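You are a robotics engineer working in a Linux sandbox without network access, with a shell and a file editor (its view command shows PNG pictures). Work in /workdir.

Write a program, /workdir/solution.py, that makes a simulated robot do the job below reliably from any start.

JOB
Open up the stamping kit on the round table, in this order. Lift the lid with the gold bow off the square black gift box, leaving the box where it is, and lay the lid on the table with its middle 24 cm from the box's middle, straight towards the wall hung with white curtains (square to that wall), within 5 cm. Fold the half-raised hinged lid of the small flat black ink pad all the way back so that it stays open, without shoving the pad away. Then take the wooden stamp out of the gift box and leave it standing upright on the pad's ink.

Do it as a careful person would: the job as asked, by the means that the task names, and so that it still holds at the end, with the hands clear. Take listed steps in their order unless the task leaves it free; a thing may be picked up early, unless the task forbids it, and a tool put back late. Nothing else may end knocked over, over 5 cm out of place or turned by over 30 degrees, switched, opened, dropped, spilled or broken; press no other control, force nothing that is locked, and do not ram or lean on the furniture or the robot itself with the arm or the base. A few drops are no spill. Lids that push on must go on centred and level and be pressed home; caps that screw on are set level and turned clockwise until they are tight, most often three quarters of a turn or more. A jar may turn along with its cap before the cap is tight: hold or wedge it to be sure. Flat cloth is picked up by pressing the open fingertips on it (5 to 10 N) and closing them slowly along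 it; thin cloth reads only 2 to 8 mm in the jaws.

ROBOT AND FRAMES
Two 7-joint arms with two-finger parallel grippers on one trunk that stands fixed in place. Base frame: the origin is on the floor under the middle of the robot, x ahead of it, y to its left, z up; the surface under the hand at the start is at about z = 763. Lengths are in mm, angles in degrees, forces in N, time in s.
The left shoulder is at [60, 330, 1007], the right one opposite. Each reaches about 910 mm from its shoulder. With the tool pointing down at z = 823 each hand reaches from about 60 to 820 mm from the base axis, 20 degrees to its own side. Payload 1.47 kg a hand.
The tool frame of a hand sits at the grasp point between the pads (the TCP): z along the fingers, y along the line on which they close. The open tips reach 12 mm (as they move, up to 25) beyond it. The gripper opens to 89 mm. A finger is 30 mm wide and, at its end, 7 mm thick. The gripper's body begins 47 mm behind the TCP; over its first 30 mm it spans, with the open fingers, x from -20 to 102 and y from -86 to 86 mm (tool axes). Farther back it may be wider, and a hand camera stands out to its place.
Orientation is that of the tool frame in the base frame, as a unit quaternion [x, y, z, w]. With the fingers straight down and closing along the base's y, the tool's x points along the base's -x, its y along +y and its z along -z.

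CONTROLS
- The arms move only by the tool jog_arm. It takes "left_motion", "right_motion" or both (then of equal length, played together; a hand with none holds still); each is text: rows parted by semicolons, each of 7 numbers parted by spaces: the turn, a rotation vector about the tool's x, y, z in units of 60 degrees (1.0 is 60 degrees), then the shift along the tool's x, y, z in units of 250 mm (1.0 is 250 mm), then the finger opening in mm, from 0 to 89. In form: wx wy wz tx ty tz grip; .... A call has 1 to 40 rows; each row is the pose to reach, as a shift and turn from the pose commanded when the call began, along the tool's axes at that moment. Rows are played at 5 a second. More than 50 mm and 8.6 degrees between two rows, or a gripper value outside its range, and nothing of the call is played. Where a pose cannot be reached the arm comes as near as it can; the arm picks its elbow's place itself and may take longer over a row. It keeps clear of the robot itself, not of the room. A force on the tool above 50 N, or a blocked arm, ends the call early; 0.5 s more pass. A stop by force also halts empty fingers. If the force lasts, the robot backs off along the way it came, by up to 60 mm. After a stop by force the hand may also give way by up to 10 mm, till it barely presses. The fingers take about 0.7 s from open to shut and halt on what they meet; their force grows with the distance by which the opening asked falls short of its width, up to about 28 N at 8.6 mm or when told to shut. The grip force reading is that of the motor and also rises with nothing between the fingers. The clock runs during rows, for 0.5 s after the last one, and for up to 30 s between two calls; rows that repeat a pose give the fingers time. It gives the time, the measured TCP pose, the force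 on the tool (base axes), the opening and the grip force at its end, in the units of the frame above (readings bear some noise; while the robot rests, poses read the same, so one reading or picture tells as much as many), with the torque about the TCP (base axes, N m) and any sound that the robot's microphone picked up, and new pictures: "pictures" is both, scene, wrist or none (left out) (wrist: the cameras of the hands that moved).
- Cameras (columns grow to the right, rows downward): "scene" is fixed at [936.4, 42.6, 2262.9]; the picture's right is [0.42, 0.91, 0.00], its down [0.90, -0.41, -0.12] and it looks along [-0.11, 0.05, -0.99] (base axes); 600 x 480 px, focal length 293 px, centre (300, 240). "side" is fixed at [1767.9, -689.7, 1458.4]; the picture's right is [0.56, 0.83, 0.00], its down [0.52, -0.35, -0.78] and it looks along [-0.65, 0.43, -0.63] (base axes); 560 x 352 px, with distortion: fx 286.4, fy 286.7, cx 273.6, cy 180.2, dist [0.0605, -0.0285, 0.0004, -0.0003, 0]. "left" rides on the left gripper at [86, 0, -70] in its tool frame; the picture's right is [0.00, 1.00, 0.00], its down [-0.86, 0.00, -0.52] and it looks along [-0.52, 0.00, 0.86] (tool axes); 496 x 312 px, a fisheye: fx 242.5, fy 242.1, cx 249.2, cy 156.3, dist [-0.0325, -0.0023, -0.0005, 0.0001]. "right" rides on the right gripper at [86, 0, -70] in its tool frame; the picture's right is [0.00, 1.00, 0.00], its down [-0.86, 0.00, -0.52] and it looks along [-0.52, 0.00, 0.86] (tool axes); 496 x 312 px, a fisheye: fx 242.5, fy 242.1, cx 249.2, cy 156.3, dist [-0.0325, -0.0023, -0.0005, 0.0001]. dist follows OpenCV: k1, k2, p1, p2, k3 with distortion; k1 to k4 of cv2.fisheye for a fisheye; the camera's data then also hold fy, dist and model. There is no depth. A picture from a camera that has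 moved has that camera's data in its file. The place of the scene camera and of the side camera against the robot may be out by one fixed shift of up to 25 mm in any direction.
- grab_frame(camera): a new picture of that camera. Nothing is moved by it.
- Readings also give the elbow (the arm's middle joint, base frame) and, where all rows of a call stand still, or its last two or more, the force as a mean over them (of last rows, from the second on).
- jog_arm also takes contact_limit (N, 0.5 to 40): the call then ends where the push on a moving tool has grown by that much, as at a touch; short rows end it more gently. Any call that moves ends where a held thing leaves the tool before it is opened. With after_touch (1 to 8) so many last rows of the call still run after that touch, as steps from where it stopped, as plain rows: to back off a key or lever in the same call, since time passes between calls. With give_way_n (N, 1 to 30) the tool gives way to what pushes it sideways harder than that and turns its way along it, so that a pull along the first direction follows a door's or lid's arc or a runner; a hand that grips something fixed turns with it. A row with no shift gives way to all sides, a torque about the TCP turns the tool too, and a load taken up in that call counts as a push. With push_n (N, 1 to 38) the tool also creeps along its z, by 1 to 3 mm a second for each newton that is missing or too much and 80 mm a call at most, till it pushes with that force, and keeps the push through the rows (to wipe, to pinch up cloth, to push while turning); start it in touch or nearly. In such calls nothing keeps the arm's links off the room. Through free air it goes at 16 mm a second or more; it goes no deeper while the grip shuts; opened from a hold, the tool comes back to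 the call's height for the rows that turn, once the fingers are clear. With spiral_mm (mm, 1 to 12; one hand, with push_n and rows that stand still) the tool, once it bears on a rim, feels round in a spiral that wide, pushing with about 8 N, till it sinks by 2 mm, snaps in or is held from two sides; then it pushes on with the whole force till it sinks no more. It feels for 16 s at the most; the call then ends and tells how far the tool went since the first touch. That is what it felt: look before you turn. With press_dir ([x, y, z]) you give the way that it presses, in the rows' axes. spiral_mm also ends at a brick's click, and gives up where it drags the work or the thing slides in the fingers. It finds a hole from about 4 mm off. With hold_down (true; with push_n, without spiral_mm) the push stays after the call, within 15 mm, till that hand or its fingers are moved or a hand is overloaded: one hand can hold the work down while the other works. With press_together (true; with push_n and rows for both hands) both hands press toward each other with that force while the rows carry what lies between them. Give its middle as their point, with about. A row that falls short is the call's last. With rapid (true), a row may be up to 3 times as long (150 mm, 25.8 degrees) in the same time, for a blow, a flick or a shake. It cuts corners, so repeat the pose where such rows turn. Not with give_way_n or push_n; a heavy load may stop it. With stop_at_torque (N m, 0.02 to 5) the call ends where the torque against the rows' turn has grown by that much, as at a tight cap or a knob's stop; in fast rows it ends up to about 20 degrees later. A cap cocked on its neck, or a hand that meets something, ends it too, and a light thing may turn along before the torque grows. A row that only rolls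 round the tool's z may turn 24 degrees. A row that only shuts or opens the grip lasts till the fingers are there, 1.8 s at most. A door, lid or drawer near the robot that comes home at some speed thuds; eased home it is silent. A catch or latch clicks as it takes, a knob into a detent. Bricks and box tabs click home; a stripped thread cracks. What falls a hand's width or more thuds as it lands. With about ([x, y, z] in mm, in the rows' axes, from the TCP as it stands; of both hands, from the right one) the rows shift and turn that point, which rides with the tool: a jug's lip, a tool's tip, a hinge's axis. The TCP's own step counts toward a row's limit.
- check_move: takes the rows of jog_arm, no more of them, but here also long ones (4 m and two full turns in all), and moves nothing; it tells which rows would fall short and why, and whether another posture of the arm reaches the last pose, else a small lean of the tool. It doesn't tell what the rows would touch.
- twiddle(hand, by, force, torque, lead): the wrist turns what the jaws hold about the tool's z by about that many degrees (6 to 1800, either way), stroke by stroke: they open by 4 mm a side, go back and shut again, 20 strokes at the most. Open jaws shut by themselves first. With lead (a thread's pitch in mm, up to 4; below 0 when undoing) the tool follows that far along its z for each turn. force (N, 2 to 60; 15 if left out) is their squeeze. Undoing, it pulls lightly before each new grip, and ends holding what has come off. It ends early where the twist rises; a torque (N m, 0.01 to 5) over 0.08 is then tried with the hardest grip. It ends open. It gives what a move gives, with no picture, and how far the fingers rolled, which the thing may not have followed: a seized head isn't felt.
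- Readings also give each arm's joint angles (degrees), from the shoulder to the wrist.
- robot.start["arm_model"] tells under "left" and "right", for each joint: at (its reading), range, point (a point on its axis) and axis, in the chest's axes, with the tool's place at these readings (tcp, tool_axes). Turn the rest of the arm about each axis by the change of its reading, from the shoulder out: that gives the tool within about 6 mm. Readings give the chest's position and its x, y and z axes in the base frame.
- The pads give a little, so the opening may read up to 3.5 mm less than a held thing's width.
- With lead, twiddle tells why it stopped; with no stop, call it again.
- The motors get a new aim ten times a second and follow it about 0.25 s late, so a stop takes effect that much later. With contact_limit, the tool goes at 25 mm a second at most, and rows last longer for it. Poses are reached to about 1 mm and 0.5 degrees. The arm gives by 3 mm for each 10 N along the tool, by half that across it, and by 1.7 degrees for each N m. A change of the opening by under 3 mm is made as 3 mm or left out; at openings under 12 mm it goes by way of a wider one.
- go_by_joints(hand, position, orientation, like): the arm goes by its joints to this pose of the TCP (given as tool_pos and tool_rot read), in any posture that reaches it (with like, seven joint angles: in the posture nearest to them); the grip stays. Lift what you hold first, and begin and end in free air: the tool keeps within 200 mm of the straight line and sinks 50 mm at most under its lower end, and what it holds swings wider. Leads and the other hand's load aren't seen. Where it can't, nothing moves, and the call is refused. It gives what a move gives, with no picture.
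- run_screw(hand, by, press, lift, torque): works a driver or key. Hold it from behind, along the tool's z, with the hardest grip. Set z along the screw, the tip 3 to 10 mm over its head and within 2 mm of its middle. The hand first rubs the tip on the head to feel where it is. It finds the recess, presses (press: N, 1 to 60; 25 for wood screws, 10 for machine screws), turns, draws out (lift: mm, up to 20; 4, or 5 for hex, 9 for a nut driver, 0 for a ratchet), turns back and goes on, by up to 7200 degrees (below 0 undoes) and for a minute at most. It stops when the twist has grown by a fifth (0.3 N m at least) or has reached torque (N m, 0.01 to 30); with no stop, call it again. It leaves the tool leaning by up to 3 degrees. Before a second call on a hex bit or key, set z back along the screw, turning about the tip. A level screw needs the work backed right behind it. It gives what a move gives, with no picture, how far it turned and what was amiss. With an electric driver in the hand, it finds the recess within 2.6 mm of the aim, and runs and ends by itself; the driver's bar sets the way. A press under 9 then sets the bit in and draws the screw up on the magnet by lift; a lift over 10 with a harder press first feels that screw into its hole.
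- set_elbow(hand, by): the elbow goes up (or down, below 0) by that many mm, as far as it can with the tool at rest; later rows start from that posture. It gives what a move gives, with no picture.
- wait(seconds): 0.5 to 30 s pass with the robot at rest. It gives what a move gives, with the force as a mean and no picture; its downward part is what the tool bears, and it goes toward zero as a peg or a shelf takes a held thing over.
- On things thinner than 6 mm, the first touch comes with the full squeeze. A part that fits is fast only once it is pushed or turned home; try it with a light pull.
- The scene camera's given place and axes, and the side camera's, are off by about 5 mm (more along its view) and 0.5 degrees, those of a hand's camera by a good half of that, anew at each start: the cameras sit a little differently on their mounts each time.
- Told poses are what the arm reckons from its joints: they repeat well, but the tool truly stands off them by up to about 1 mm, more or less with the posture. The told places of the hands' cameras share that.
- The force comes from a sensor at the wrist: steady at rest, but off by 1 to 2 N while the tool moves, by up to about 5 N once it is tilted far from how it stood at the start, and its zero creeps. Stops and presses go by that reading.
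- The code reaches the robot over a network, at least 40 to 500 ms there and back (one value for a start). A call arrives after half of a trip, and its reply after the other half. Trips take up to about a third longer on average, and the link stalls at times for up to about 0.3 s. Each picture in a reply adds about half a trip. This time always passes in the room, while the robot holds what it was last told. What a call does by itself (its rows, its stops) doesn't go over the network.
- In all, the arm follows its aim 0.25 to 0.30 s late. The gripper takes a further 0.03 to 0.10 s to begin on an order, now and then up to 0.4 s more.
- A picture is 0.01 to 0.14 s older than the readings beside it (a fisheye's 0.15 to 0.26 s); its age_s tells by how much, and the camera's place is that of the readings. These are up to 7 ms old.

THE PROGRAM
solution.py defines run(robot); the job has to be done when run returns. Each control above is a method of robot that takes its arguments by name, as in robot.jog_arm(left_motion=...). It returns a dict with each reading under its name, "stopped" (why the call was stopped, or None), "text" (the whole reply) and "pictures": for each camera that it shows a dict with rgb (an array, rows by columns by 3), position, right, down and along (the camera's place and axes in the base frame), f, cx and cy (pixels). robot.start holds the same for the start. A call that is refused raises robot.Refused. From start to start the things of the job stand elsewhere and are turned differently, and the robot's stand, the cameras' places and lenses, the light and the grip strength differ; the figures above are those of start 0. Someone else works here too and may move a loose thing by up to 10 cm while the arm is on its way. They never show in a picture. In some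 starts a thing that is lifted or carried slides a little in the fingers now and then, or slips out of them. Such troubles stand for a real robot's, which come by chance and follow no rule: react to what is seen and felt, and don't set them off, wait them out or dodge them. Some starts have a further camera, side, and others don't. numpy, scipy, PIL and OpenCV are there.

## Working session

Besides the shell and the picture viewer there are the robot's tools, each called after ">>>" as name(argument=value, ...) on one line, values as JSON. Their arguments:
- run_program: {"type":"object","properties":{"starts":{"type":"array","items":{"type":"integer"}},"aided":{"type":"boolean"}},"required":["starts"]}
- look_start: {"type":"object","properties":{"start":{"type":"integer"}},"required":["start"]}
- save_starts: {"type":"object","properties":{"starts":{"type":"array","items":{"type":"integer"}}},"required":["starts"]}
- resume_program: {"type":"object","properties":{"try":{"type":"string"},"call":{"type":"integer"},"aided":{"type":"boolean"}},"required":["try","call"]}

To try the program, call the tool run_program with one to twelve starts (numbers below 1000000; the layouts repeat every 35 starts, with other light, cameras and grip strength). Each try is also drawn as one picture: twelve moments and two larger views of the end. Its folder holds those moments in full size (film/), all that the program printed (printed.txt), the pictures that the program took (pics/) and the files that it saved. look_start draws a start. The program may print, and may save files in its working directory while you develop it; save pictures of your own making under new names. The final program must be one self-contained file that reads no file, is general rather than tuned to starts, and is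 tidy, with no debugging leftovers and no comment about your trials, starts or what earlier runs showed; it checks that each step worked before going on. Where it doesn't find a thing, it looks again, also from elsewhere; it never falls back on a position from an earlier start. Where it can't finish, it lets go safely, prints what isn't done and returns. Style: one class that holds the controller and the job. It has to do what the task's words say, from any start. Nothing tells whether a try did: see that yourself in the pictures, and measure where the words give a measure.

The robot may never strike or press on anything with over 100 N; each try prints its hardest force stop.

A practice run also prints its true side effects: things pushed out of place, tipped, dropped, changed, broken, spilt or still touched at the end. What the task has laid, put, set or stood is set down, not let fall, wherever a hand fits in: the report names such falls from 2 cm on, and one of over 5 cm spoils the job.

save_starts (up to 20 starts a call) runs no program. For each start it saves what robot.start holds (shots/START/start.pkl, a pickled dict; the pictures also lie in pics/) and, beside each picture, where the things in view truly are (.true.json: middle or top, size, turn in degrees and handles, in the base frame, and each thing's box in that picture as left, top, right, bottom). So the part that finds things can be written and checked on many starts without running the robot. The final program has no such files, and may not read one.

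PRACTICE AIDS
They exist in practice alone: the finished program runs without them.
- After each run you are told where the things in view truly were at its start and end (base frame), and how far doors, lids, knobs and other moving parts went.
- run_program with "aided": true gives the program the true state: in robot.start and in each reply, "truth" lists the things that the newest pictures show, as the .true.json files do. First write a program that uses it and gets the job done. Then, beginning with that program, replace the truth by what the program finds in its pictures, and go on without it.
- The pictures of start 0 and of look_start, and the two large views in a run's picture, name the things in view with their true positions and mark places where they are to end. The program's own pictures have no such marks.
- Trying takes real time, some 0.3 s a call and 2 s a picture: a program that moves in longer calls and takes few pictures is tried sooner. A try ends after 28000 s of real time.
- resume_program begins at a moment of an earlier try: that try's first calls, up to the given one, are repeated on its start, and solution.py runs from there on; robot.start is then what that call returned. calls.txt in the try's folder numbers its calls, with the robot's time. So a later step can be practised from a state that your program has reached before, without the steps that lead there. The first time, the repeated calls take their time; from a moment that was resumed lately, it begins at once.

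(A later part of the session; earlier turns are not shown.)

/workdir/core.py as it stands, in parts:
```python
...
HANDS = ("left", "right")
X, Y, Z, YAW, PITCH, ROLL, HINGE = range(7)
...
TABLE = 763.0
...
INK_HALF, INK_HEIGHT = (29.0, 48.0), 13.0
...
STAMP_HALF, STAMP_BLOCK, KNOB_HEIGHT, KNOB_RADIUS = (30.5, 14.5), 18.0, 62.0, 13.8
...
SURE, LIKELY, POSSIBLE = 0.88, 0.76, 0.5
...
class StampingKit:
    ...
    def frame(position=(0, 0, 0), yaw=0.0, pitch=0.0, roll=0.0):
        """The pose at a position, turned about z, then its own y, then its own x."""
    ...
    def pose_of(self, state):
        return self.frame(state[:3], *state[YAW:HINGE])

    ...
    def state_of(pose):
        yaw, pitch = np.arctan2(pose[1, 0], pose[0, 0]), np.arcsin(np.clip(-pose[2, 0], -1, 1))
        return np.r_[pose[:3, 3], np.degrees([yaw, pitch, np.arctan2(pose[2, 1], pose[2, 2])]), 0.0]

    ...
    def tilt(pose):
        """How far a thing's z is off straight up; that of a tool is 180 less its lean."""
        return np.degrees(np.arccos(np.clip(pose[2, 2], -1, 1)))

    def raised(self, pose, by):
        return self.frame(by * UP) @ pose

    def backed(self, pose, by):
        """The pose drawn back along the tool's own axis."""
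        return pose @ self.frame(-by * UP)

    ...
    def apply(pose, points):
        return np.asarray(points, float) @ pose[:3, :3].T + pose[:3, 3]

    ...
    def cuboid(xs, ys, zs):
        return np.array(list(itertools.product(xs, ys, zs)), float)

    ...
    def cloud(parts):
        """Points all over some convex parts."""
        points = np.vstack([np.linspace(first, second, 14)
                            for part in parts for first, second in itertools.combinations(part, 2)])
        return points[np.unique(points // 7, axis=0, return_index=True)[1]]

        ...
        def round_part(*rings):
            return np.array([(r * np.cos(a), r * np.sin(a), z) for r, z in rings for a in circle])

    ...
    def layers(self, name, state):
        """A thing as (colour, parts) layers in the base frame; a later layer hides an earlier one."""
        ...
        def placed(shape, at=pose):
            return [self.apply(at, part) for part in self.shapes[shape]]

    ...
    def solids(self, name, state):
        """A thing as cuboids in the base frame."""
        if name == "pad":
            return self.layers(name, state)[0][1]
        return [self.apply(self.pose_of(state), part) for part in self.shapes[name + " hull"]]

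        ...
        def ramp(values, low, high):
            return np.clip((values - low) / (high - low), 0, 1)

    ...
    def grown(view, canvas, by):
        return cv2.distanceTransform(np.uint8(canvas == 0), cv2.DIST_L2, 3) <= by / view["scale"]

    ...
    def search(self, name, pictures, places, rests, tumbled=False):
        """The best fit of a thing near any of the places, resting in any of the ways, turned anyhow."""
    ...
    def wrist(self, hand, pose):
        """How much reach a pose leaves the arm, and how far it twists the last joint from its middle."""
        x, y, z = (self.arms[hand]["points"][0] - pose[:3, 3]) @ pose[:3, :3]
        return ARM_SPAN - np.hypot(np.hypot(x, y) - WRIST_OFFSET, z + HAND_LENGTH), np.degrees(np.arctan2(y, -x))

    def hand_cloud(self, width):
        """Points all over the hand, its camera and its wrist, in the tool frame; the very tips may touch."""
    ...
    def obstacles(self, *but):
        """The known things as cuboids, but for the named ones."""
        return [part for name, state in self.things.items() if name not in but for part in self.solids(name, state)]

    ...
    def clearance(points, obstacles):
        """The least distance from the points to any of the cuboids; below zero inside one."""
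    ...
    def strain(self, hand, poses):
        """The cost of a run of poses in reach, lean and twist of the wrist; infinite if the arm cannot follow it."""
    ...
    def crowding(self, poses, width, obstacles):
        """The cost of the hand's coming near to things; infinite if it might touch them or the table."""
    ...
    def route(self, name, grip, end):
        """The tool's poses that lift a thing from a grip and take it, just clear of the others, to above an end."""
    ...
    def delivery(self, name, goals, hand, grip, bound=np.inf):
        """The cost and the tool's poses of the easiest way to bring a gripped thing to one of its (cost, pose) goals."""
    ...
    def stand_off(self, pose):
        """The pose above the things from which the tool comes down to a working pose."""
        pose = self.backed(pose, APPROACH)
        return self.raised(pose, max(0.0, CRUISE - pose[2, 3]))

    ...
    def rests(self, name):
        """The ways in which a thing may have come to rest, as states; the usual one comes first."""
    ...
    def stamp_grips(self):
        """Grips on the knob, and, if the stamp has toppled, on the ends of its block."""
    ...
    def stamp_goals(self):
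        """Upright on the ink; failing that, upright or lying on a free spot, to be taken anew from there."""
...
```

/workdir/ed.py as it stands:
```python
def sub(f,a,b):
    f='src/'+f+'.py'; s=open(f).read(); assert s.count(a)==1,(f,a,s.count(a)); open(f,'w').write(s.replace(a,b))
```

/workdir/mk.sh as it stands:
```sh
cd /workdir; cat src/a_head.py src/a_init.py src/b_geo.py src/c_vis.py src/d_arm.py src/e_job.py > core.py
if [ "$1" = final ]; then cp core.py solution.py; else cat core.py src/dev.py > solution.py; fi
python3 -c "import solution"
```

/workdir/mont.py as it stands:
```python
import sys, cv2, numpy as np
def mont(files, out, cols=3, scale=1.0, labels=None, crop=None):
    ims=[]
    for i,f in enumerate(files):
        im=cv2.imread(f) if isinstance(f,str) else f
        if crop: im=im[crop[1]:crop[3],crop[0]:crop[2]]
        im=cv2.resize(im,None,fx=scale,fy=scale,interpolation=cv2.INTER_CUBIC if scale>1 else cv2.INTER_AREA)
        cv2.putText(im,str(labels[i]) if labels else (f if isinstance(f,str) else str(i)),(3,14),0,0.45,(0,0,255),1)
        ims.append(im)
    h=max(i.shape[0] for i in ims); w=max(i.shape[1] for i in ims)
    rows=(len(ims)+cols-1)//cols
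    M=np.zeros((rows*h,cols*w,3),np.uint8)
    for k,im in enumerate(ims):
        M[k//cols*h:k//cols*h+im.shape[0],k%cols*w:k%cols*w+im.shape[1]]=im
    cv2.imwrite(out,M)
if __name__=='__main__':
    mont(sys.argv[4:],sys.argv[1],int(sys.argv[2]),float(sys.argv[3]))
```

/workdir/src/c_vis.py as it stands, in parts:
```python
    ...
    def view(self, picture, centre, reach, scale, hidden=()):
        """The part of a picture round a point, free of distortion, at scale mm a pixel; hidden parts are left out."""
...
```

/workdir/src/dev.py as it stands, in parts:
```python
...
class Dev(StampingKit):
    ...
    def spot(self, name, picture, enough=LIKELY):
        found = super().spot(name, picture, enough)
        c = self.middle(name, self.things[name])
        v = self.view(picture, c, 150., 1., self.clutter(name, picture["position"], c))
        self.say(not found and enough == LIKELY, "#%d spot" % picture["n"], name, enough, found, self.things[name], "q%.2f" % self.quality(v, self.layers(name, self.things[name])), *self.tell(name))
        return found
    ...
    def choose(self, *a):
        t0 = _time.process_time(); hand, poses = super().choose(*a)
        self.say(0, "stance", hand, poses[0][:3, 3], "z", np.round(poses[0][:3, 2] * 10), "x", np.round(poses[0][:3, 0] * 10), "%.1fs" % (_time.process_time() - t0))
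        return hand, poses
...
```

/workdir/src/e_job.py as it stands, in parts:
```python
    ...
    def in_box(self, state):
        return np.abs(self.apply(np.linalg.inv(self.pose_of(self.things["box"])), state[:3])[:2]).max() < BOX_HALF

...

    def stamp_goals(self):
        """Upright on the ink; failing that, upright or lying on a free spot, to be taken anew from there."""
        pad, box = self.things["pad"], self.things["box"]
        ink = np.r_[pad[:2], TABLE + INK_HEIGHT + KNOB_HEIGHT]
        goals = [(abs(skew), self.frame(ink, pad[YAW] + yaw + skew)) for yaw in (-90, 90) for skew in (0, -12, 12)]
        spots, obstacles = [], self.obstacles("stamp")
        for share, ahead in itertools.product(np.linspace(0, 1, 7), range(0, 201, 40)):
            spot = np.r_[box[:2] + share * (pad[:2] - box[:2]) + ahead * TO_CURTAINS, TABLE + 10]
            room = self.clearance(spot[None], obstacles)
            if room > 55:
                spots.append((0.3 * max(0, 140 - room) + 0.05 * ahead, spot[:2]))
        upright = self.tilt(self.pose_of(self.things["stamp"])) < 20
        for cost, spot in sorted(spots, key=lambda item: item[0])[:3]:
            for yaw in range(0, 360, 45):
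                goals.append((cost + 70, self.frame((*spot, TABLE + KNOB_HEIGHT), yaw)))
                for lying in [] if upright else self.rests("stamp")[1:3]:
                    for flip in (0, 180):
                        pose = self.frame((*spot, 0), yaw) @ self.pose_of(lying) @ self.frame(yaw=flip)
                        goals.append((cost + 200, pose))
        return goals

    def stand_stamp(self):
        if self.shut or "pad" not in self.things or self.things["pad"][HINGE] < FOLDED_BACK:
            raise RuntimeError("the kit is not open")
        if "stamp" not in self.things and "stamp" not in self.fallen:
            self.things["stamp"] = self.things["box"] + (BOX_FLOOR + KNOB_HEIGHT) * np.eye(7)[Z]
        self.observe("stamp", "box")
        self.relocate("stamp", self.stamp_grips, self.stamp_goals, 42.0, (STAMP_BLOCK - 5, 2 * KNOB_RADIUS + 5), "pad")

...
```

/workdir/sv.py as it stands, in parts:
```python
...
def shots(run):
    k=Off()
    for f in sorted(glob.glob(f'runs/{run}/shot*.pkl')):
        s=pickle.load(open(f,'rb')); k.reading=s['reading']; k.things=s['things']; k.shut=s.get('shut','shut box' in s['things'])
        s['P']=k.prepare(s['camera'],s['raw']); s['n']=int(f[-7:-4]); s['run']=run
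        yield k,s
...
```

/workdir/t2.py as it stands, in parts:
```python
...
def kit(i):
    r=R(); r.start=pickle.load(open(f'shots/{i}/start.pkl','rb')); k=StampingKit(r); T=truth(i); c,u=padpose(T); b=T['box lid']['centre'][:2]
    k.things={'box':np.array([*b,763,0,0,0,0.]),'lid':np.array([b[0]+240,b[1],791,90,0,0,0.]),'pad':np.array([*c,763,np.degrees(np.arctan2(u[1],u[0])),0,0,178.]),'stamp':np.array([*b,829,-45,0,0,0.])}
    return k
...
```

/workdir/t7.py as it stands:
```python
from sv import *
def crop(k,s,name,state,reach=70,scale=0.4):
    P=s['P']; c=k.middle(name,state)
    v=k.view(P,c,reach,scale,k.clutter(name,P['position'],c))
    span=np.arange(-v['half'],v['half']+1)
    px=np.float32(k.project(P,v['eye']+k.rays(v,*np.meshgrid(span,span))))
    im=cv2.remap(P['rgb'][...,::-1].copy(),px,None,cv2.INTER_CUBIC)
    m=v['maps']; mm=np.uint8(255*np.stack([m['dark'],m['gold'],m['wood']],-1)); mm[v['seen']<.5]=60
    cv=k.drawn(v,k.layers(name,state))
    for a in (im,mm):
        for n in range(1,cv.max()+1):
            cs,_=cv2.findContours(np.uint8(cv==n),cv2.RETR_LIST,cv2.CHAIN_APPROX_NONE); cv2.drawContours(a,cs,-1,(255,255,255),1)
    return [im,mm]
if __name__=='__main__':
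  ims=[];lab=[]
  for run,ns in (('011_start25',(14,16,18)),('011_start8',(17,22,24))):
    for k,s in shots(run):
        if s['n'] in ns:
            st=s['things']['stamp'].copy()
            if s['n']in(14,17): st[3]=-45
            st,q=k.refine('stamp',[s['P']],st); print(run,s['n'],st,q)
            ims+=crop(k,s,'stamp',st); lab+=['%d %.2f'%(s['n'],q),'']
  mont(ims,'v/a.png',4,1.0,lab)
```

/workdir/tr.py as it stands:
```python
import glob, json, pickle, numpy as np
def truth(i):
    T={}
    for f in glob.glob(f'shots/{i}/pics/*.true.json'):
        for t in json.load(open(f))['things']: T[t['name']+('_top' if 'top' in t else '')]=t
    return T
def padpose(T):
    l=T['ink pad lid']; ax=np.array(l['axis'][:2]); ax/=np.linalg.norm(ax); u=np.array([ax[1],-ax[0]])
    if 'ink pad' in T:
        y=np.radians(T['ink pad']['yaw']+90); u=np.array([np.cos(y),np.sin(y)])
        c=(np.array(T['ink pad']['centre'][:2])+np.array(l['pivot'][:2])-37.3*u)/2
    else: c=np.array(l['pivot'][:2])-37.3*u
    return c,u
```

View /workdir/v/a.png

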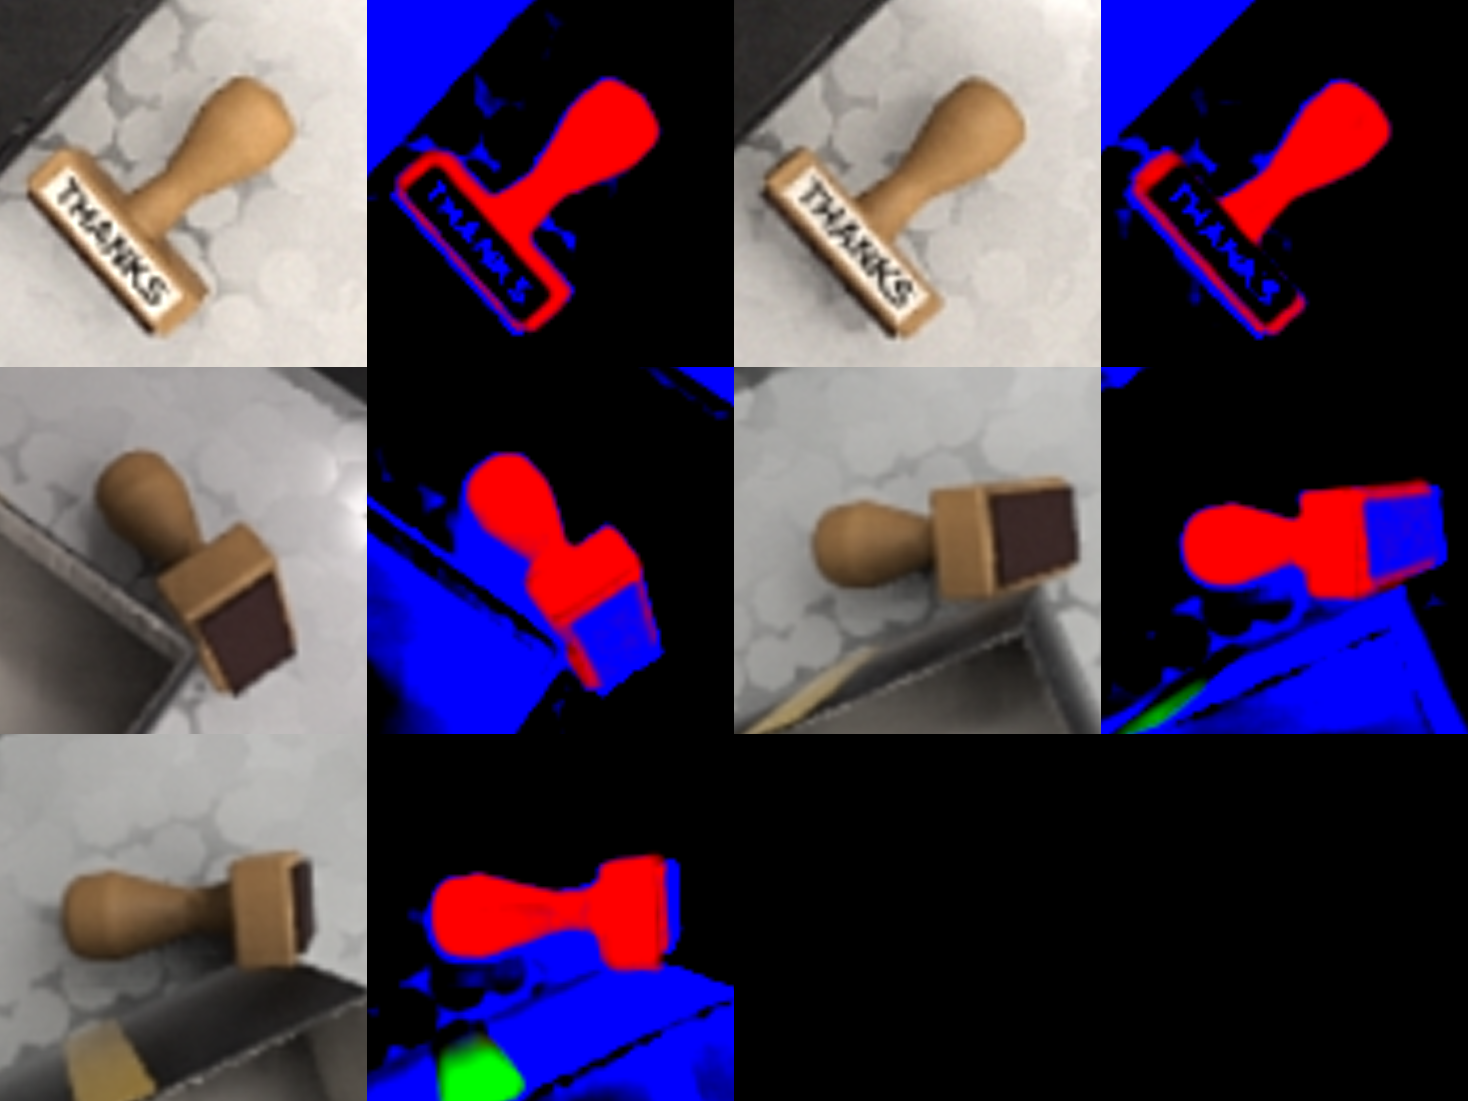

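```bash
cd /workdir; cat > e5.py <<'E'
from ed import sub
sub('b_geo','''                      round_part((8, STAMP_BLOCK - KNOB_HEIGHT), (7, 0)),
                      round_part(*[(KNOB_RADIUS * np.cos(a), 14 * np.sin(a))
                                   for a in np.radians([-70, -40, -13, 13, 40, 70])])],
''','''                      round_part((7, STAMP_BLOCK - KNOB_HEIGHT), (5.5, -30)),
                      round_part((5.5, -30), (13.2, -5), (KNOB_RADIUS, 2), (11, 9), (5, 13.5))],
            "stamp faces": [label, label * (-1, -1, 1), self.cuboid((long, -long), (-short, short), (3 - KNOB_HEIGHT,))],
''')
sub('b_geo','''        return {
            "lid": [''','''        label = self.cuboid((2 - long, long - 2), (-short,), (3 - KNOB_HEIGHT, STAMP_BLOCK - KNOB_HEIGHT))
        return {
            "lid": [''')
sub('b_geo','''        return [("wood", placed("stamp"))]
''','''        return [("wood", placed("stamp")), ("wood or print", placed("stamp faces"))]
''')
sub('b_geo','''"""The convex parts of each thing, in its own frame."""''','''"""The convex parts of each thing, in its own frame; one of four corners is a face, seen from one side."""''')
sub('c_vis','''                if local[:, 2].min() > 5:
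''','''                if local[:, 2].min() > 5 and (len(part) > 4 or np.linalg.det(local[:3]) > 0):
''')
sub('c_vis','''        view["votes"] = {colour: 2 * values - seen for colour, values in view["maps"].items()}
''','''        view["votes"] = {colour: 2 * values - seen for colour, values in view["maps"].items()}
''')
E
python3 e5.py; sed -n 95,135p src/c_vis.py
```

```text
    @staticmethod
    def rays(view, columns, rows):
        """The lines of sight through a view's pixels, counted from its middle."""
        return np.stack(np.broadcast_arrays(columns, rows, view["f"]), -1) @ view["axes"]

    @staticmethod
    def drawn(view, layers):
        """A picture of the view's size in which each pixel holds the number of the layer that covers it."""
        canvas = np.zeros(view["size"], np.uint8)
        for number, (_, parts) in enumerate(layers, 1):
            for part in parts:
                local = (part - view["eye"]) @ view["axes"].T
                if local[:, 2].min() > 5 and (len(part) > 4 or np.linalg.det(local[:3]) > 0):
                    pixels = np.clip(local[:, :2] / local[:, 2:] * view["f"] + view["half"], -2000, 2000)
                    cv2.fillConvexPoly(canvas, cv2.convexHull(np.int32(16 * pixels)), number, shift=4)
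        return canvas

    @staticmethod
    def grown(view, canvas, by):
        return cv2.distanceTransform(np.uint8(canvas == 0), cv2.DIST_L2, 3) <= by / view["scale"]

    def score(self, view, layers):
        """The area in mm^2 on which the layers have the colour seen, less that on which they have not."""
        canvas, total = self.drawn(view, layers), 0.0
        for number, (colour, _) in enumerate(layers, 1):
            mask = cv2.compare(canvas, number, cv2.CMP_EQ)
            total += cv2.mean(view["votes"][colour], mask)[0] * cv2.countNonZero(mask)
        return total * view["scale"] ** 2

    def quality(self, view, layers):
        """The overlap (0 to 1) of the layers with what is seen there; less if much of them is out of sight."""
        canvas = self.drawn(view, layers)
        sharp = cv2.morphologyEx(canvas, cv2.MORPH_GRADIENT, None) == 0
        around = self.grown(view, canvas, 14.0) & (canvas == 0) & sharp
        matched = visible = area = stray = 0.0
        for number, (colour, _) in enumerate(layers, 1):
            mask = (canvas == number) & sharp
            matched += view["maps"][colour][mask].sum()
            stray += view["maps"][colour][around].sum()
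            visible += view["seen"][mask].sum()
            area += mask.sum()
```

```bash
cd /workdir; cat > e6.py <<'E'
from ed import sub
sub('b_geo','"wood or print"','"print"')
sub('c_vis','''        """How black, golden, wooden and cream each pixel is, judged against the white tablecloth."""
''','''        """How black, golden, wooden and cream each pixel is, judged against the white tablecloth.

        Nothing speaks against print: the stamp's label and rubber hide its wood.
        """
''')
sub('c_vis','''        return {"dark": ramp(light, 0.62, 0.36) * (1 - warm), "gold": warm * yellow, "wood": warm * (1 - yellow),
''','''        wood = warm * (1 - yellow)
        return {"dark": ramp(light, 0.62, 0.36) * (1 - warm), "gold": warm * yellow, "wood": wood, "print": (1 + wood) / 2,
''')
sub('c_vis','''        around = self.grown(view, canvas, 14.0) & (canvas == 0) & sharp
        matched = visible = area = stray = 0.0
        for number, (colour, _) in enumerate(layers, 1):
            mask = (canvas == number) & sharp
            matched += view["maps"][colour][mask].sum()
            stray += view["maps"][colour][around].sum()
''','''        stray = view["maps"][layers[0][0]][self.grown(view, canvas, 14.0) & (canvas == 0) & sharp].sum()
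        matched = visible = area = 0.0
        for number, (colour, _) in enumerate(layers, 1):
            mask = (canvas == number) & sharp & (colour != "print")
            matched += view["maps"][colour][mask].sum()
''')
sub('c_vis','''                        - cv2.matchTemplate(view["maps"][colour], around, cv2.TM_CCORR)
                        for number, (colour, _) in enumerate(layers, 1))
''','''                        for number, (colour, _) in enumerate(layers, 1))
            match -= cv2.matchTemplate(view["maps"][layers[0][0]], around, cv2.TM_CCORR)
''')
E
python3 e6.py; sh mk.sh; python3 t7.py; cat > t13.py <<'E'
from sv import *
from t7 import crop
import time
ims=[];lab=[]
cases=[a.split(':') for a in sys.argv[2:]]
name=sys.argv[1]; tn={'stamp':'rubber stamp','lid':'box lid'}[name]
for run,ns in cases:
    ns=[int(n) for n in ns.split(',')]
    S=[]
    for k,s in shots(run):
        if s['n'] in ns: S.append(s)
        if s['n']==ns[-1]: break
    T=[s['truth'][tn] for s in S if tn in s['truth']][0]
    t0=time.time()
    P=[s['P'] for s in S]
    for o in ('box','pad'): k.spot(o,P[0],SURE)
    st,q=k.search(name,P,[np.array(T['centre'])+8],k.rests(name),tumbled=True)
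    pose=k.pose_of(st)
    print(run,ns,st,'q%.2f'%q,'mid',k.apply(pose,(0,0,-24 if name=='stamp' else -2)),'tilt %.0f'%k.tilt(pose),'| truth',T['centre'],T['yaw'],T['tilt'],'%.1fs'%(time.time()-t0))
    for s in S: ims+=crop(k,s,name,st,*((70,.4) if name=='stamp' else (140,.8))); lab+=['%s %d %.2f'%(run[9:],s['n'],q),'']
mont(ims,'v/a.png',4,1.0,lab)
E
python3 t13.py stamp 013_start31:24,25 013_start32:23,24 013_start30:18,19 013_start30:23,24
```

```text
011_start25 14 [520.7 119.2 829.  -44.    0.    0.    0. ] 0.95889115
011_start25 16 [519.4 119.7 829.  -44.4   0.    0.    0. ] 0.9678384
011_start25 18 [452.8 -88.7 838.   35.8  -0.    0.    0. ] 0.93998086
011_start8 17 [519.9 119.5 829.  -43.7   0.    0.    0. ] 0.95276725
011_start8 22 [518.8 121.8 826.  -42.9  -0.    0.    0. ] 0.98194754
011_start8 24 [664.  -31.6 838.   22.6   0.    0.    0. ] 0.94320697
013_start31 [24, 25] [ 705.5 -214.2  770.8   53.6    3.5   95.5    0. ] q0.94 mid [ 686.4 -199.9  773.1] tilt 95 | truth [686.0, -200.0, 777.0] -127.0 92 1.9s
013_start32 [23, 24] [618.5 100.2 768.2  77.2 110.5   5.8   0. ] q0.95 mid [611.2  78.9 776.6] tilt 110 | truth [610.0, 81.0, 785.0] 71.0 110 1.9s
013_start30 [18, 19] [538.   56.  819.3  38.4  17.3 -15.    0. ] q0.97 mid [536.5  46.9 797.1] tilt 23 | truth [537.0, 47.0, 810.0] 36.0 22 2.0s
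013_start30 [23, 24] [537.5  58.9 821.9  37.8  18.5 -18.6   0. ] q0.96 mid [536.5  48.4 800.4] tilt 26 | truth [537.0, 47.0, 810.0] 36.0 22 2.1s
```

View /workdir/v/a.png

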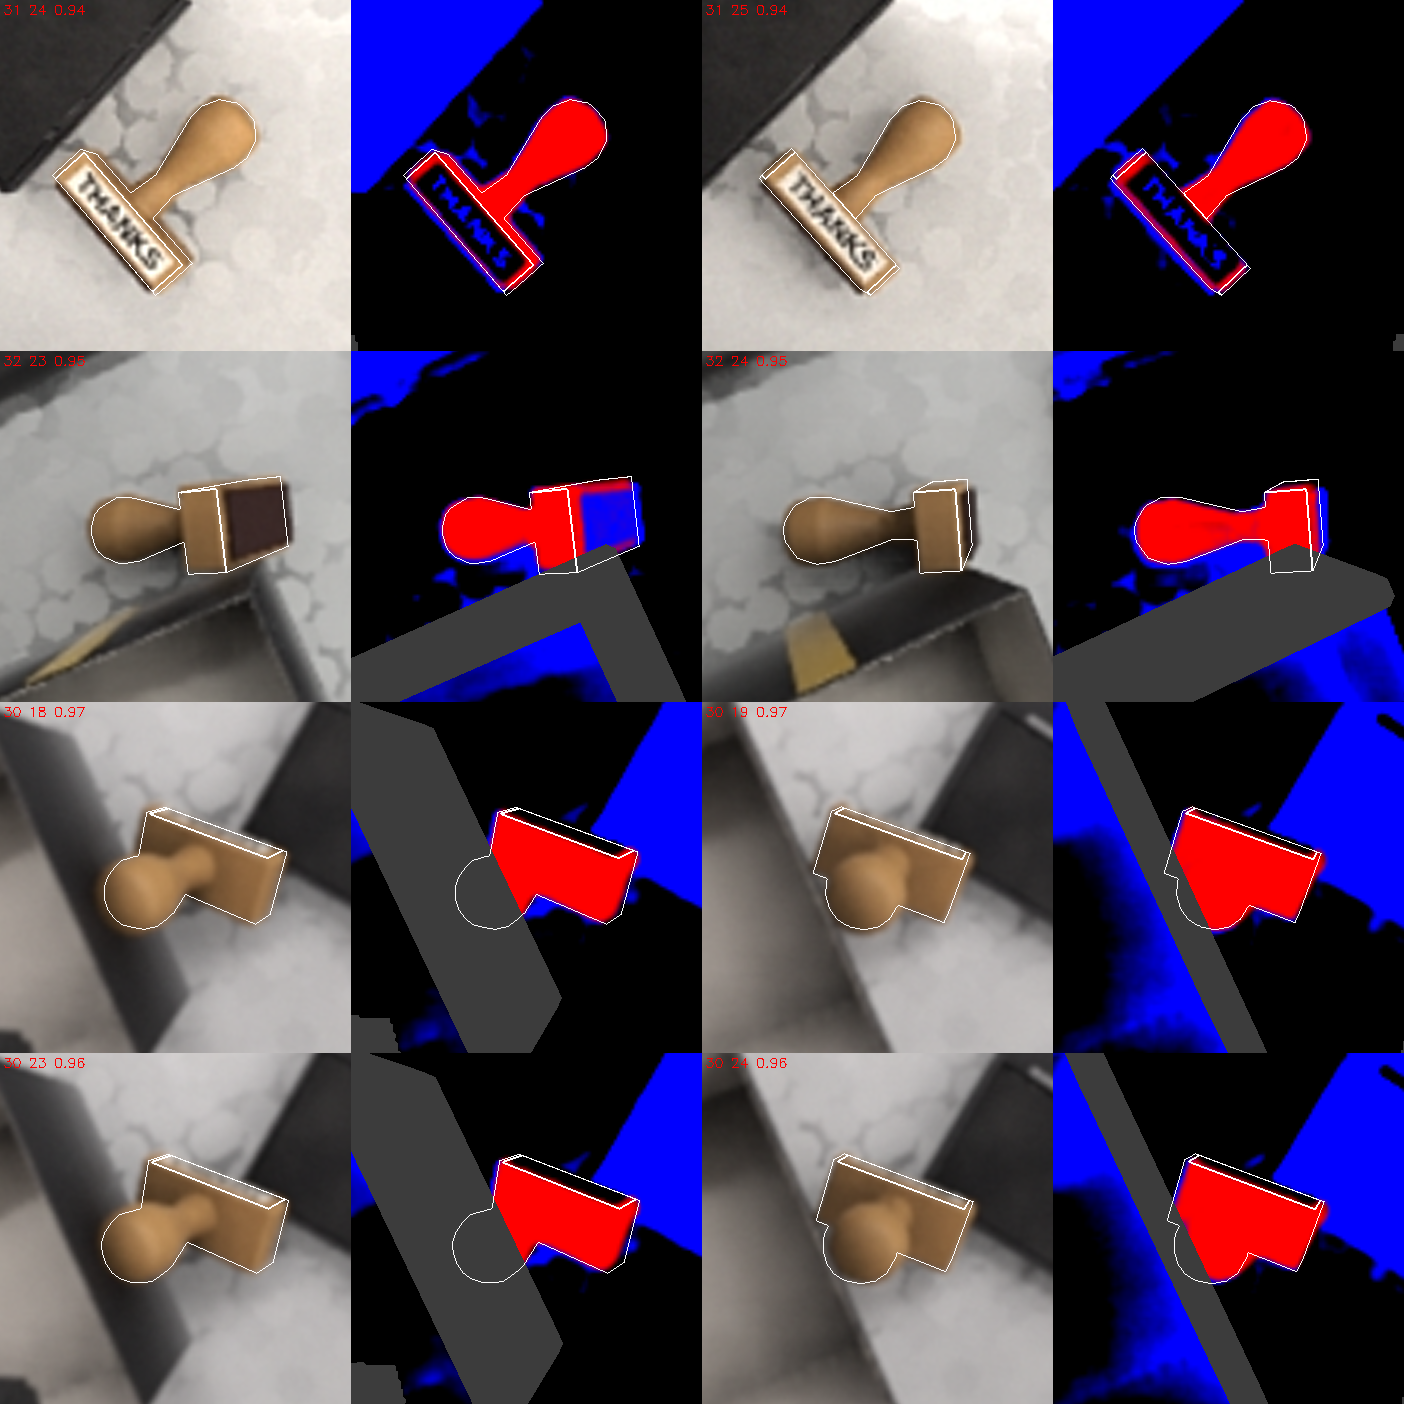

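```bash
cd /workdir; cat > e7.py <<'E'
from ed import sub
sub('c_vis','''                if max((eye[:2] - box[:2]) @ outward, (centre[:2] - box[:2]) @ outward) > outward @ outward:
                    parts.append(wall)
''','''                outside = [(point[:2] - box[:2] - outward) @ outward > 0 for point in (eye, centre)]
                if any(outside) and not (all(outside) and name == "stamp"):
                    parts.append(wall)
''')
sub('e_job','''        state, quality = self.search(name, pictures, [place], self.rests(name), tumbled=True)
        if quality < LIKELY - 0.08:
''','''        for neighbour in ("box", "pad"):  # a falling thing may have pushed them
            any(self.spot(neighbour, picture, SURE) for picture in pictures)
        state, quality = self.search(name, pictures, [place], self.rests(name), tumbled=True)
        if quality < LIKELY:
''')
E
python3 e7.py; sh mk.sh; cat > t14.py <<'E'
from t2 import *
import time,sys
from collections import Counter
def plan(k,name='stamp'):
    places=k.stamp_goals()
    h,(g,)=k.choose([(c,[g]) for c,g in k.stamp_grips()],42.,k.obstacles(name),lambda hand,grip,bound:k.delivery(name,places,hand,grip,bound))
    cost,way=k.delivery(name,places,h,g)
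    end=way[-1]@np.linalg.inv(g)@k.pose_of(k.things[name])
    return h,g,cost,way,end
if __name__=='__main__':
    k=kit(32); k.shut=False; k.things['stamp']=np.array([618.5,100.2,777,77.2,110.5,0,0])
    G=list(k.stamp_grips()); print(len(G))
    for c,g in G:
        cr=k.crowding([k.backed(g,55),k.backed(g,25),g],42.,k.obstacles('stamp'))
        if cr<np.inf: print(round(c),g[:3,3],g[:3,2].round(2),g[:3,0].round(2),round(cr),[k.strain(h,[k.stand_off(g),g]) for h in HANDS],[k.delivery('stamp',k.stamp_goals(),h,g)[0] for h in HANDS])
    for c,g in G:
        if c>=15: print(round(c),g[:3,3],g[:3,2].round(2),g[:3,0].round(2),k.clearance(k.apply(g,k.hand_cloud(42.)),k.obstacles('stamp')))
E
python3 t14.py
```

```text
132
15 [611.   67.3 838.2] [-0.1 -0.3 -0.9] [ 1.  -0.2  0. ] 27 [np.float64(4.375836182209575), inf] [inf, inf]
15 [614.4  66.4 837.8] [-0.2 -0.3 -0.9] [ 0.9 -0.3 -0.2] 24 [np.float64(19.360392368771066), inf] [inf, inf]
15 [611.   67.3 838.2] [-0.1 -0.3 -0.9] [-1.   0.2 -0. ] 27 [inf, inf] [inf, inf]
15 [614.4  66.4 837.8] [-0.2 -0.3 -0.9] [-0.9  0.3  0.2] 24 [inf, inf] [inf, inf]
15 [617.4  65.3 836.6] [-0.4 -0.2 -0.9] [-0.9  0.3  0.3] 22 [inf, inf] [inf, inf]
15 [620.   64.  834.8] [-0.6 -0.2 -0.8] [-0.8  0.4  0.5] 20 [inf, inf] [inf, inf]
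15 [621.9  62.7 832.5] [-0.7 -0.1 -0.7] [-0.7  0.4  0.6] 18 [inf, inf] [inf, inf]
15 [623.1  61.4 829.8] [-0.8 -0.1 -0.6] [-0.6  0.4  0.7] 16 [inf, inf] [inf, inf]
15 [623.6  60.2 826.9] [-0.9  0.  -0.5] [-0.4  0.4  0.8] 21 [inf, inf] [inf, inf]
15 [610.6  56.  808.4] [-0.1  0.4  0.9] [-1.   0.2 -0.2] -5.122804733915814
15 [608.5  56.4 808.2] [0.1 0.3 0.9] [-1.   0.2 -0. ] -5.018366190092024
15 [606.5  56.9 808.4] [0.2 0.3 0.9] [-0.9  0.3  0.2] -4.4754608918302665
15 [604.6  57.6 808.9] [0.4 0.2 0.9] [-0.9  0.3  0.3] -3.5151605499949135
15 [602.8  58.3 809.7] [0.6 0.2 0.8] [-0.8  0.4  0.5] -3.1217625403310407
15 [601.2  59.1 810.8] [0.7 0.1 0.7] [-0.7  0.4  0.6] -1.404403539332975
15 [599.9  59.9 812.2] [0.8 0.1 0.6] [-0.6  0.4  0.7] -1.4561784363357475
15 [598.9  60.8 813.8] [ 0.9 -0.   0.5] [-0.4  0.4  0.8] -1.4613176905694445
15 [598.2  61.6 815.6] [ 0.9 -0.1  0.3] [-0.3  0.4  0.9] -1.4749934021794573
15 [597.8  62.4 817.5] [ 1.  -0.2  0.2] [-0.1  0.4  0.9] -1.4675550462635556
15 [597.8  63.2 819.4] [ 1.  -0.2  0. ] [0.1 0.3 0.9] -1.477158928694962
15 [596.8  64.2 821.6] [ 0.9 -0.3 -0.2] [0.2 0.3 0.9] -1.4064935053432635
15 [596.4  65.3 824.2] [ 0.9 -0.3 -0.3] [0.4 0.2 0.9] -1.4965827819680442
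15 [596.6  66.3 826.9] [ 0.8 -0.4 -0.5] [0.6 0.2 0.8] -1.4988783923906794
15 [597.5  67.2 829.8] [ 0.7 -0.4 -0.6] [0.7 0.1 0.7] -1.4579084052490998
15 [599.2  67.8 832.5] [ 0.6 -0.4 -0.7] [0.8 0.1 0.6] -1.4264986646421676
15 [601.5  68.2 834.8] [ 0.4 -0.4 -0.8] [ 0.9 -0.   0.5] -1.4906050452028694
15 [604.4  68.2 836.6] [ 0.3 -0.4 -0.9] [ 0.9 -0.1  0.3] -0.7342574992642312
15 [607.6  67.9 837.8] [ 0.1 -0.4 -0.9] [ 1.  -0.2  0.2] 1.0562411945362915
15 [611.   67.3 838.2] [-0.1 -0.3 -0.9] [ 1.  -0.2  0. ] 6.859314563465318
15 [614.4  66.4 837.8] [-0.2 -0.3 -0.9] [ 0.9 -0.3 -0.2] 9.302894669814002
15 [607.6  67.9 837.8] [ 0.1 -0.4 -0.9] [-1.   0.2 -0.2] 1.0562411945362915
15 [611.   67.3 838.2] [-0.1 -0.3 -0.9] [-1.   0.2 -0. ] 6.859314563465318
15 [614.4  66.4 837.8] [-0.2 -0.3 -0.9] [-0.9  0.3  0.2] 9.30289466981401
15 [617.4  65.3 836.6] [-0.4 -0.2 -0.9] [-0.9  0.3  0.3] 10.176303494804351
15 [620.   64.  834.8] [-0.6 -0.2 -0.8] [-0.8  0.4  0.5] 11.370611395519976
15 [621.9  62.7 832.5] [-0.7 -0.1 -0.7] [-0.7  0.4  0.6] 12.704010471526894
15 [623.1  61.4 829.8] [-0.8 -0.1 -0.6] [-0.6  0.4  0.7] 14.042208807758968
15 [623.6  60.2 826.9] [-0.9  0.  -0.5] [-0.4  0.4  0.8] 10.771016324449299
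15 [623.4  59.2 824.2] [-0.9  0.1 -0.3] [-0.3  0.4  0.9] 0.5378652108299775
15 [622.5  58.4 821.6] [-1.   0.2 -0.2] [-0.1  0.4  0.9] -6.079354037132248
15 [621.2  57.8 819.4] [-1.   0.2 -0. ] [0.1 0.3 0.9] -13.827350342005388
15 [620.8  57.2 817.5] [-0.9  0.3  0.2] [0.2 0.3 0.9] -13.828519506081648
15 [620.2  56.6 815.6] [-0.9  0.3  0.3] [0.4 0.2 0.9] -13.587582657078542
15 [619.1  56.1 813.8] [-0.8  0.4  0.5] [0.6 0.2 0.8] -13.584155009989331
15 [617.8  55.8 812.2] [-0.7  0.4  0.6] [0.7 0.1 0.7] -4.400179182146871
15 [616.3  55.7 810.8] [-0.6  0.4  0.7] [0.8 0.1 0.6] -2.3702462835221354
15 [614.5  55.6 809.7] [-0.4  0.4  0.8] [ 0.9 -0.   0.5] -5.607368338228525
15 [612.6  55.7 808.9] [-0.3  0.4  0.9] [ 0.9 -0.1  0.3] -5.906380524764359
15 [610.6  56.  808.4] [-0.1  0.4  0.9] [ 1.  -0.2  0.2] -5.835968646827723
15 [608.5  56.4 808.2] [0.1 0.3 0.9] [ 1.  -0.2  0. ] -5.018366190092024
15 [606.5  56.9 808.4] [0.2 0.3 0.9] [ 0.9 -0.3 -0.2] -4.4999822230447535
```

```bash
cd /workdir; cat > t15.py <<'E'
from t14 import *
k=kit(32); k.shut=False; k.things['stamp']=np.array([618.5,100.2,777,77.2,110.5,0,0])
g=[g for c,g in k.stamp_grips() if c>=15 and k.crowding([k.backed(g,55),g],42.,k.obstacles('stamp'))<np.inf][0]
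held=np.linalg.inv(k.pose_of(k.things['stamp']))@g
print(k.things)
for c,goal in k.stamp_goals():
    end=goal@held; e=k.strain('left',[k.raised(end,40),k.stand_off(end)])
    if e<np.inf:
        way=[*k.route('stamp',g,end),end]
        print(round(c),goal[:3,3],round(e),k.crowding([end,k.backed(end,55)],50,k.obstacles('stamp')),k.strain('left',way),np.array([k.wrist('left',p) for p in way]).T.round())
E
python3 t15.py
```

```text
{'box': array([520., 120., 763.,   0.,   0.,   0.,   0.]), 'lid': array([760., 120., 791.,  90.,   0.,   0.,   0.]), 'pad': array([600. , -76.8, 763. , 173. ,   0. ,   0. , 178. ]), 'stamp': array([618.5, 100.2, 777. ,  77.2, 110.5,   0. ,   0. ])}
```

```bash
cd /workdir; nproc; cat > t16.py <<'E'
from t14 import *
from multiprocessing import Pool
def job(a):
    xy,yaw,r=a
    k=kit(2); k.shut=False
    k.things['box'][:2]=(560,330); k.things['lid'][:2]=(800,330); k.things['pad'][:2]=(600,-330)
    st=k.rests('stamp')[r].copy(); st[:2]=xy; st[3]=yaw-(90 if r==1 else 0)*-1; k.things['stamp']=st
    t0=time.time()
    try:
        h,g,cost,way,end=plan(k)
        kind='ink' if np.linalg.norm(end[:2,3]-k.things['pad'][:2])<5 else 'up' if k.tilt(end)<5 else 'lie'
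        return '%s%s%3d/%2d,%2d'%(h[0],kind[0],cost,180-k.tilt(g),180-k.tilt(way[-1]))
    except RuntimeError: return '    --     '
if __name__=='__main__':
  with Pool(4) as p:
    for r in (1,2):
        print('knob direction', list(range(0,360,45)))
        for xy in ((450,0),(550,0),(650,0),(750,0),(480,150),(650,150),(520,-150),(700,-150)):
            print(xy,*p.map(job,[(xy,yaw,r) for yaw in range(0,360,45)]))
E
time python3 t16.py
```

```text
2
knob direction [0, 45, 90, 135, 180, 225, 270, 315]
(450, 0) ri 20/35,56 li 38/30,59 li 38/30,59 ri 16/59,33 ri 17/35,54 ri 16/35,54 ri 16/35,54 ri 16/35,54
(550, 0) rl201/ 0, 0 li 38/30,59 li 38/30,59 ri 16/59,33 ri 17/35,54 ri 16/35,54 ri 16/35,54 ri 17/30,59
(650, 0) rl202/10,10 rl202/10,10 li 38/30,59 ri 16/59,33 ri 17/35,54 ri 16/35,54 ri 16/35,54 ll202/10,10
(750, 0) rl206/30,30 rl205/25,25 li 42/40,51 ri 16/59,33 ri 17/35,54 ri 16/35,54 ri 14/45,46 ll205/25,25
(480, 150) li 39/30,61 li 37/30,61 li 38/30,59 ri 16/59,33 ri 17/35,54 ri 16/35,54 ri 16/35,54 ri 17/30,59
(650, 150) ll200/ 0, 0 li 37/30,61 li 38/30,59 li 38/30,61 ri 17/35,54 ri 16/35,54 ri 16/45,45 ll200/ 0, 0
(520, -150) ri 27/30,61 li 37/30,61 ri 17/59,33 ri 16/59,33 ri 17/35,54 ri 16/35,54 ri 16/35,54 ri 19/30,59
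(700, -150) rl201/ 5, 5 rl202/10,10 li 52/40,51 ri 16/59,33 ri 17/35,54 ri 16/35,54 ri 16/35,54 rl205/14,14
knob direction [0, 45, 90, 135, 180, 225, 270, 315]
(450, 0) rl201/ 0, 0 lu 87/59,53 ri 22/54,57 ri 17/54,55 ri 17/54,56 lu 86/54,56 ri 33/59,53 ri 33/59,53
(550, 0) rl201/ 0, 0 lu 86/54,55 ll201/ 0, 0 ri 17/54,55 ri 17/54,56 ri 18/54,56 ri 33/59,53 ri 33/59,53
(650, 0) rl202/10,10 rl202/10,10 lu 87/59,53 ri 18/50,61 ri 17/54,56 ri 18/54,56 ri 33/59,53 ll202/10,10
(750, 0) rl206/30,30 rl205/25,25 lu113/54,56 ri 17/59,53 ri 17/54,56 ri 18/54,56 ri 33/59,53 ll205/25,25
(480, 150) ll200/ 0, 0 ll203/ 0, 0 ll202/ 0, 0 ri 18/54,57 ri 17/54,56 ri 18/54,56 ri 33/59,53 ri 33/59,53
(650, 150) ll200/ 0, 0 ll202/ 0, 0 ll202/ 0, 0 ll200/ 0, 0 ri 17/54,56 ri 18/54,56 ri 33/59,53 ll200/ 0, 0
(520, -150) rl200/ 0, 0 lu 86/59,53 ri 20/54,56 ri 17/54,55 ri 18/54,57 ru 86/59,53 ri 33/59,53 ri 49/54,57
(700, -150) rl201/ 5, 5 rl202/10,10 lu 86/59,53 ri 17/54,55 ri 17/54,56 ri 18/54,56 ri 49/54,57 rl205/14,14
real	0m39.171s
user	1m11.831s
sys	0m0.243s
```

```bash
cd /workdir; python3 - <<'E'
s=open('src/e_job.py').read()
a=s.index('    def stamp_goals(self):'); b=s.index('    def stand_stamp(self):')
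s=s[:a]+'''    def free_spots(self):
        """The roomiest places on the table on either side of the box, as (cost, place)."""
        box, obstacles, spots = self.things["box"], self.obstacles("stamp"), []
        for side in (-1, 1):
            grid = box[:3] + self.cuboid(range(0, 161, 40), side * np.arange(140, 301, 40), (10,))
            rooms = [self.clearance(spot[None], obstacles) for spot in grid]
            costs = [(0.4 * max(0, 140 - room) + 0.05 * np.linalg.norm(spot - box[:3]), spot[:2])
                     for room, spot in zip(rooms, grid) if room > 70]
            spots += sorted(costs, key=lambda item: item[0])[:1]
        return spots

    def stamp_goals(self):
        """Upright on the ink; failing that on a free spot, upright or with its knob to the robot, for a new grip."""
        pad, stamp = self.things["pad"], self.things["stamp"]
        ink = np.r_[pad[:2], TABLE + INK_HEIGHT + KNOB_HEIGHT]
        goals = [(abs(skew), self.frame(ink, pad[YAW] + yaw + skew)) for yaw in (-90, 90) for skew in (0, -12, 12)]
        lowest = np.vstack(self.layers("stamp", stamp)[0][1])[:, 2].min()
        lying = self.pose_of(np.r_[0.0, 0.0, stamp[Z] - lowest, stamp[YAW:]])
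        heading = np.degrees(np.arctan2(lying[1, 2], lying[0, 2]))
        for (cost, spot), yaw in itertools.product(self.free_spots(), range(0, 360, 30)):
            goals.append((cost + 70, self.frame((*spot, TABLE + KNOB_HEIGHT), yaw)))
            if self.tilt(lying) > 20:
                goals.append((cost + 150 + 0.5 * abs(yaw - 180), self.frame((*spot, TABLE), yaw - heading) @ lying))
        return goals

'''+s[b:]
open('src/e_job.py','w').write(s)
E
sh mk.sh; cat > t17.py <<'E'
from t14 import *
from multiprocessing import Pool
def make(seed,where):
    rng=np.random.default_rng(seed); k=kit(int(rng.integers(35))); k.shut=False
    box,pad=k.things['box'],k.things['pad']
    for _ in range(5000):
        r=int(rng.choice([0,1,1,1,2])); st=k.rests('stamp')[r].copy(); st[3]=rng.uniform(0,360)
        if r==0: st[2]-=4
        if where=='in': st[:2]=box[:2]+rng.uniform(-60,60,2); st[2]+=4
        else: st[:2]=box[:2]+rng.uniform(0.2,1.2)*(pad[:2]-box[:2])+rng.normal(0,45,2)
        pts=k.cloud(k.layers('stamp',st)[0][1])
        if where=='pad':
            st[:2]=pad[:2]+rng.uniform(-30,30,2); st[2]+=13; pts=k.cloud(k.layers('stamp',st)[0][1])
        room=k.clearance(pts,k.obstacles('stamp',*['pad']*(where=='pad')))
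        if room>0 and k.in_box(st)==(where=='in') and (where!='near' or k.clearance(pts,k.solids('box',box))<15): break
    k.things['stamp']=st
    return k,r
def job(a):
    k,r=make(*a); out=''; t0=time.time()
    for step in range(4):
        try: h,g,cost,way,end=plan(k)
        except RuntimeError: out+='X'; break
        kind='i' if np.linalg.norm(end[:2,3]-k.things['pad'][:2])<5 else 'u' if k.tilt(end)<5 else 'l'
        out+=kind; k.things['stamp']=k.state_of(end)
        if kind=='i': break
    return a[0],r,out,time.time()-t0
if __name__=='__main__':
  with Pool(2) as p:
    for where in sys.argv[2:]:
        R=p.map(job,[(s,where) for s in range(int(sys.argv[1]))])
        print(where,sorted(Counter((r[1],r[2]) for r in R).items()),'max %.0fs'%max(r[3] for r in R),[r[0] for r in R if r[2][-1]!='i'])
E
time python3 t17.py 60 out near in pad
```

```text
out [((0, 'i'), 11), ((1, 'X'), 1), ((1, 'i'), 15), ((1, 'li'), 17), ((1, 'lui'), 2), ((2, 'i'), 5), ((2, 'li'), 3), ((2, 'llll'), 5), ((2, 'lui'), 1)] max 1s [9, 28, 32, 41, 43, 44]
near [((0, 'i'), 14), ((1, 'X'), 2), ((1, 'i'), 6), ((1, 'li'), 26), ((1, 'lui'), 2), ((1, 'luuu'), 1), ((1, 'ui'), 1), ((2, 'X'), 1), ((2, 'i'), 1), ((2, 'li'), 5), ((2, 'llll'), 1)] max 2s [8, 9, 11, 26, 57]
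in [((0, 'X'), 5), ((0, 'i'), 8), ((1, 'X'), 34), ((1, 'li'), 1), ((2, 'X'), 12)] max 1s [1, 2, 4, 5, 6, 7, 8, 9, 10, 11, 12, 13, 14, 15, 16, 18, 19, 20, 21, 22, 23, 25, 26, 27, 28, 30, 31, 33, 34, 35, 37, 38, 39, 40, 41, 42, 43, 44, 45, 46, 48, 49, 50, 51, 52, 53, 54, 55, 57, 58, 59]
pad [((0, 'i'), 9), ((1, 'i'), 28), ((1, 'li'), 7), ((1, 'ui'), 3), ((2, 'i'), 5), ((2, 'li'), 2), ((2, 'llll'), 1), ((2, 'lui'), 2), ((2, 'ui'), 3)] max 2s [46]
real	2m25.264s
user	4m36.142s
sys	0m3.211s
```

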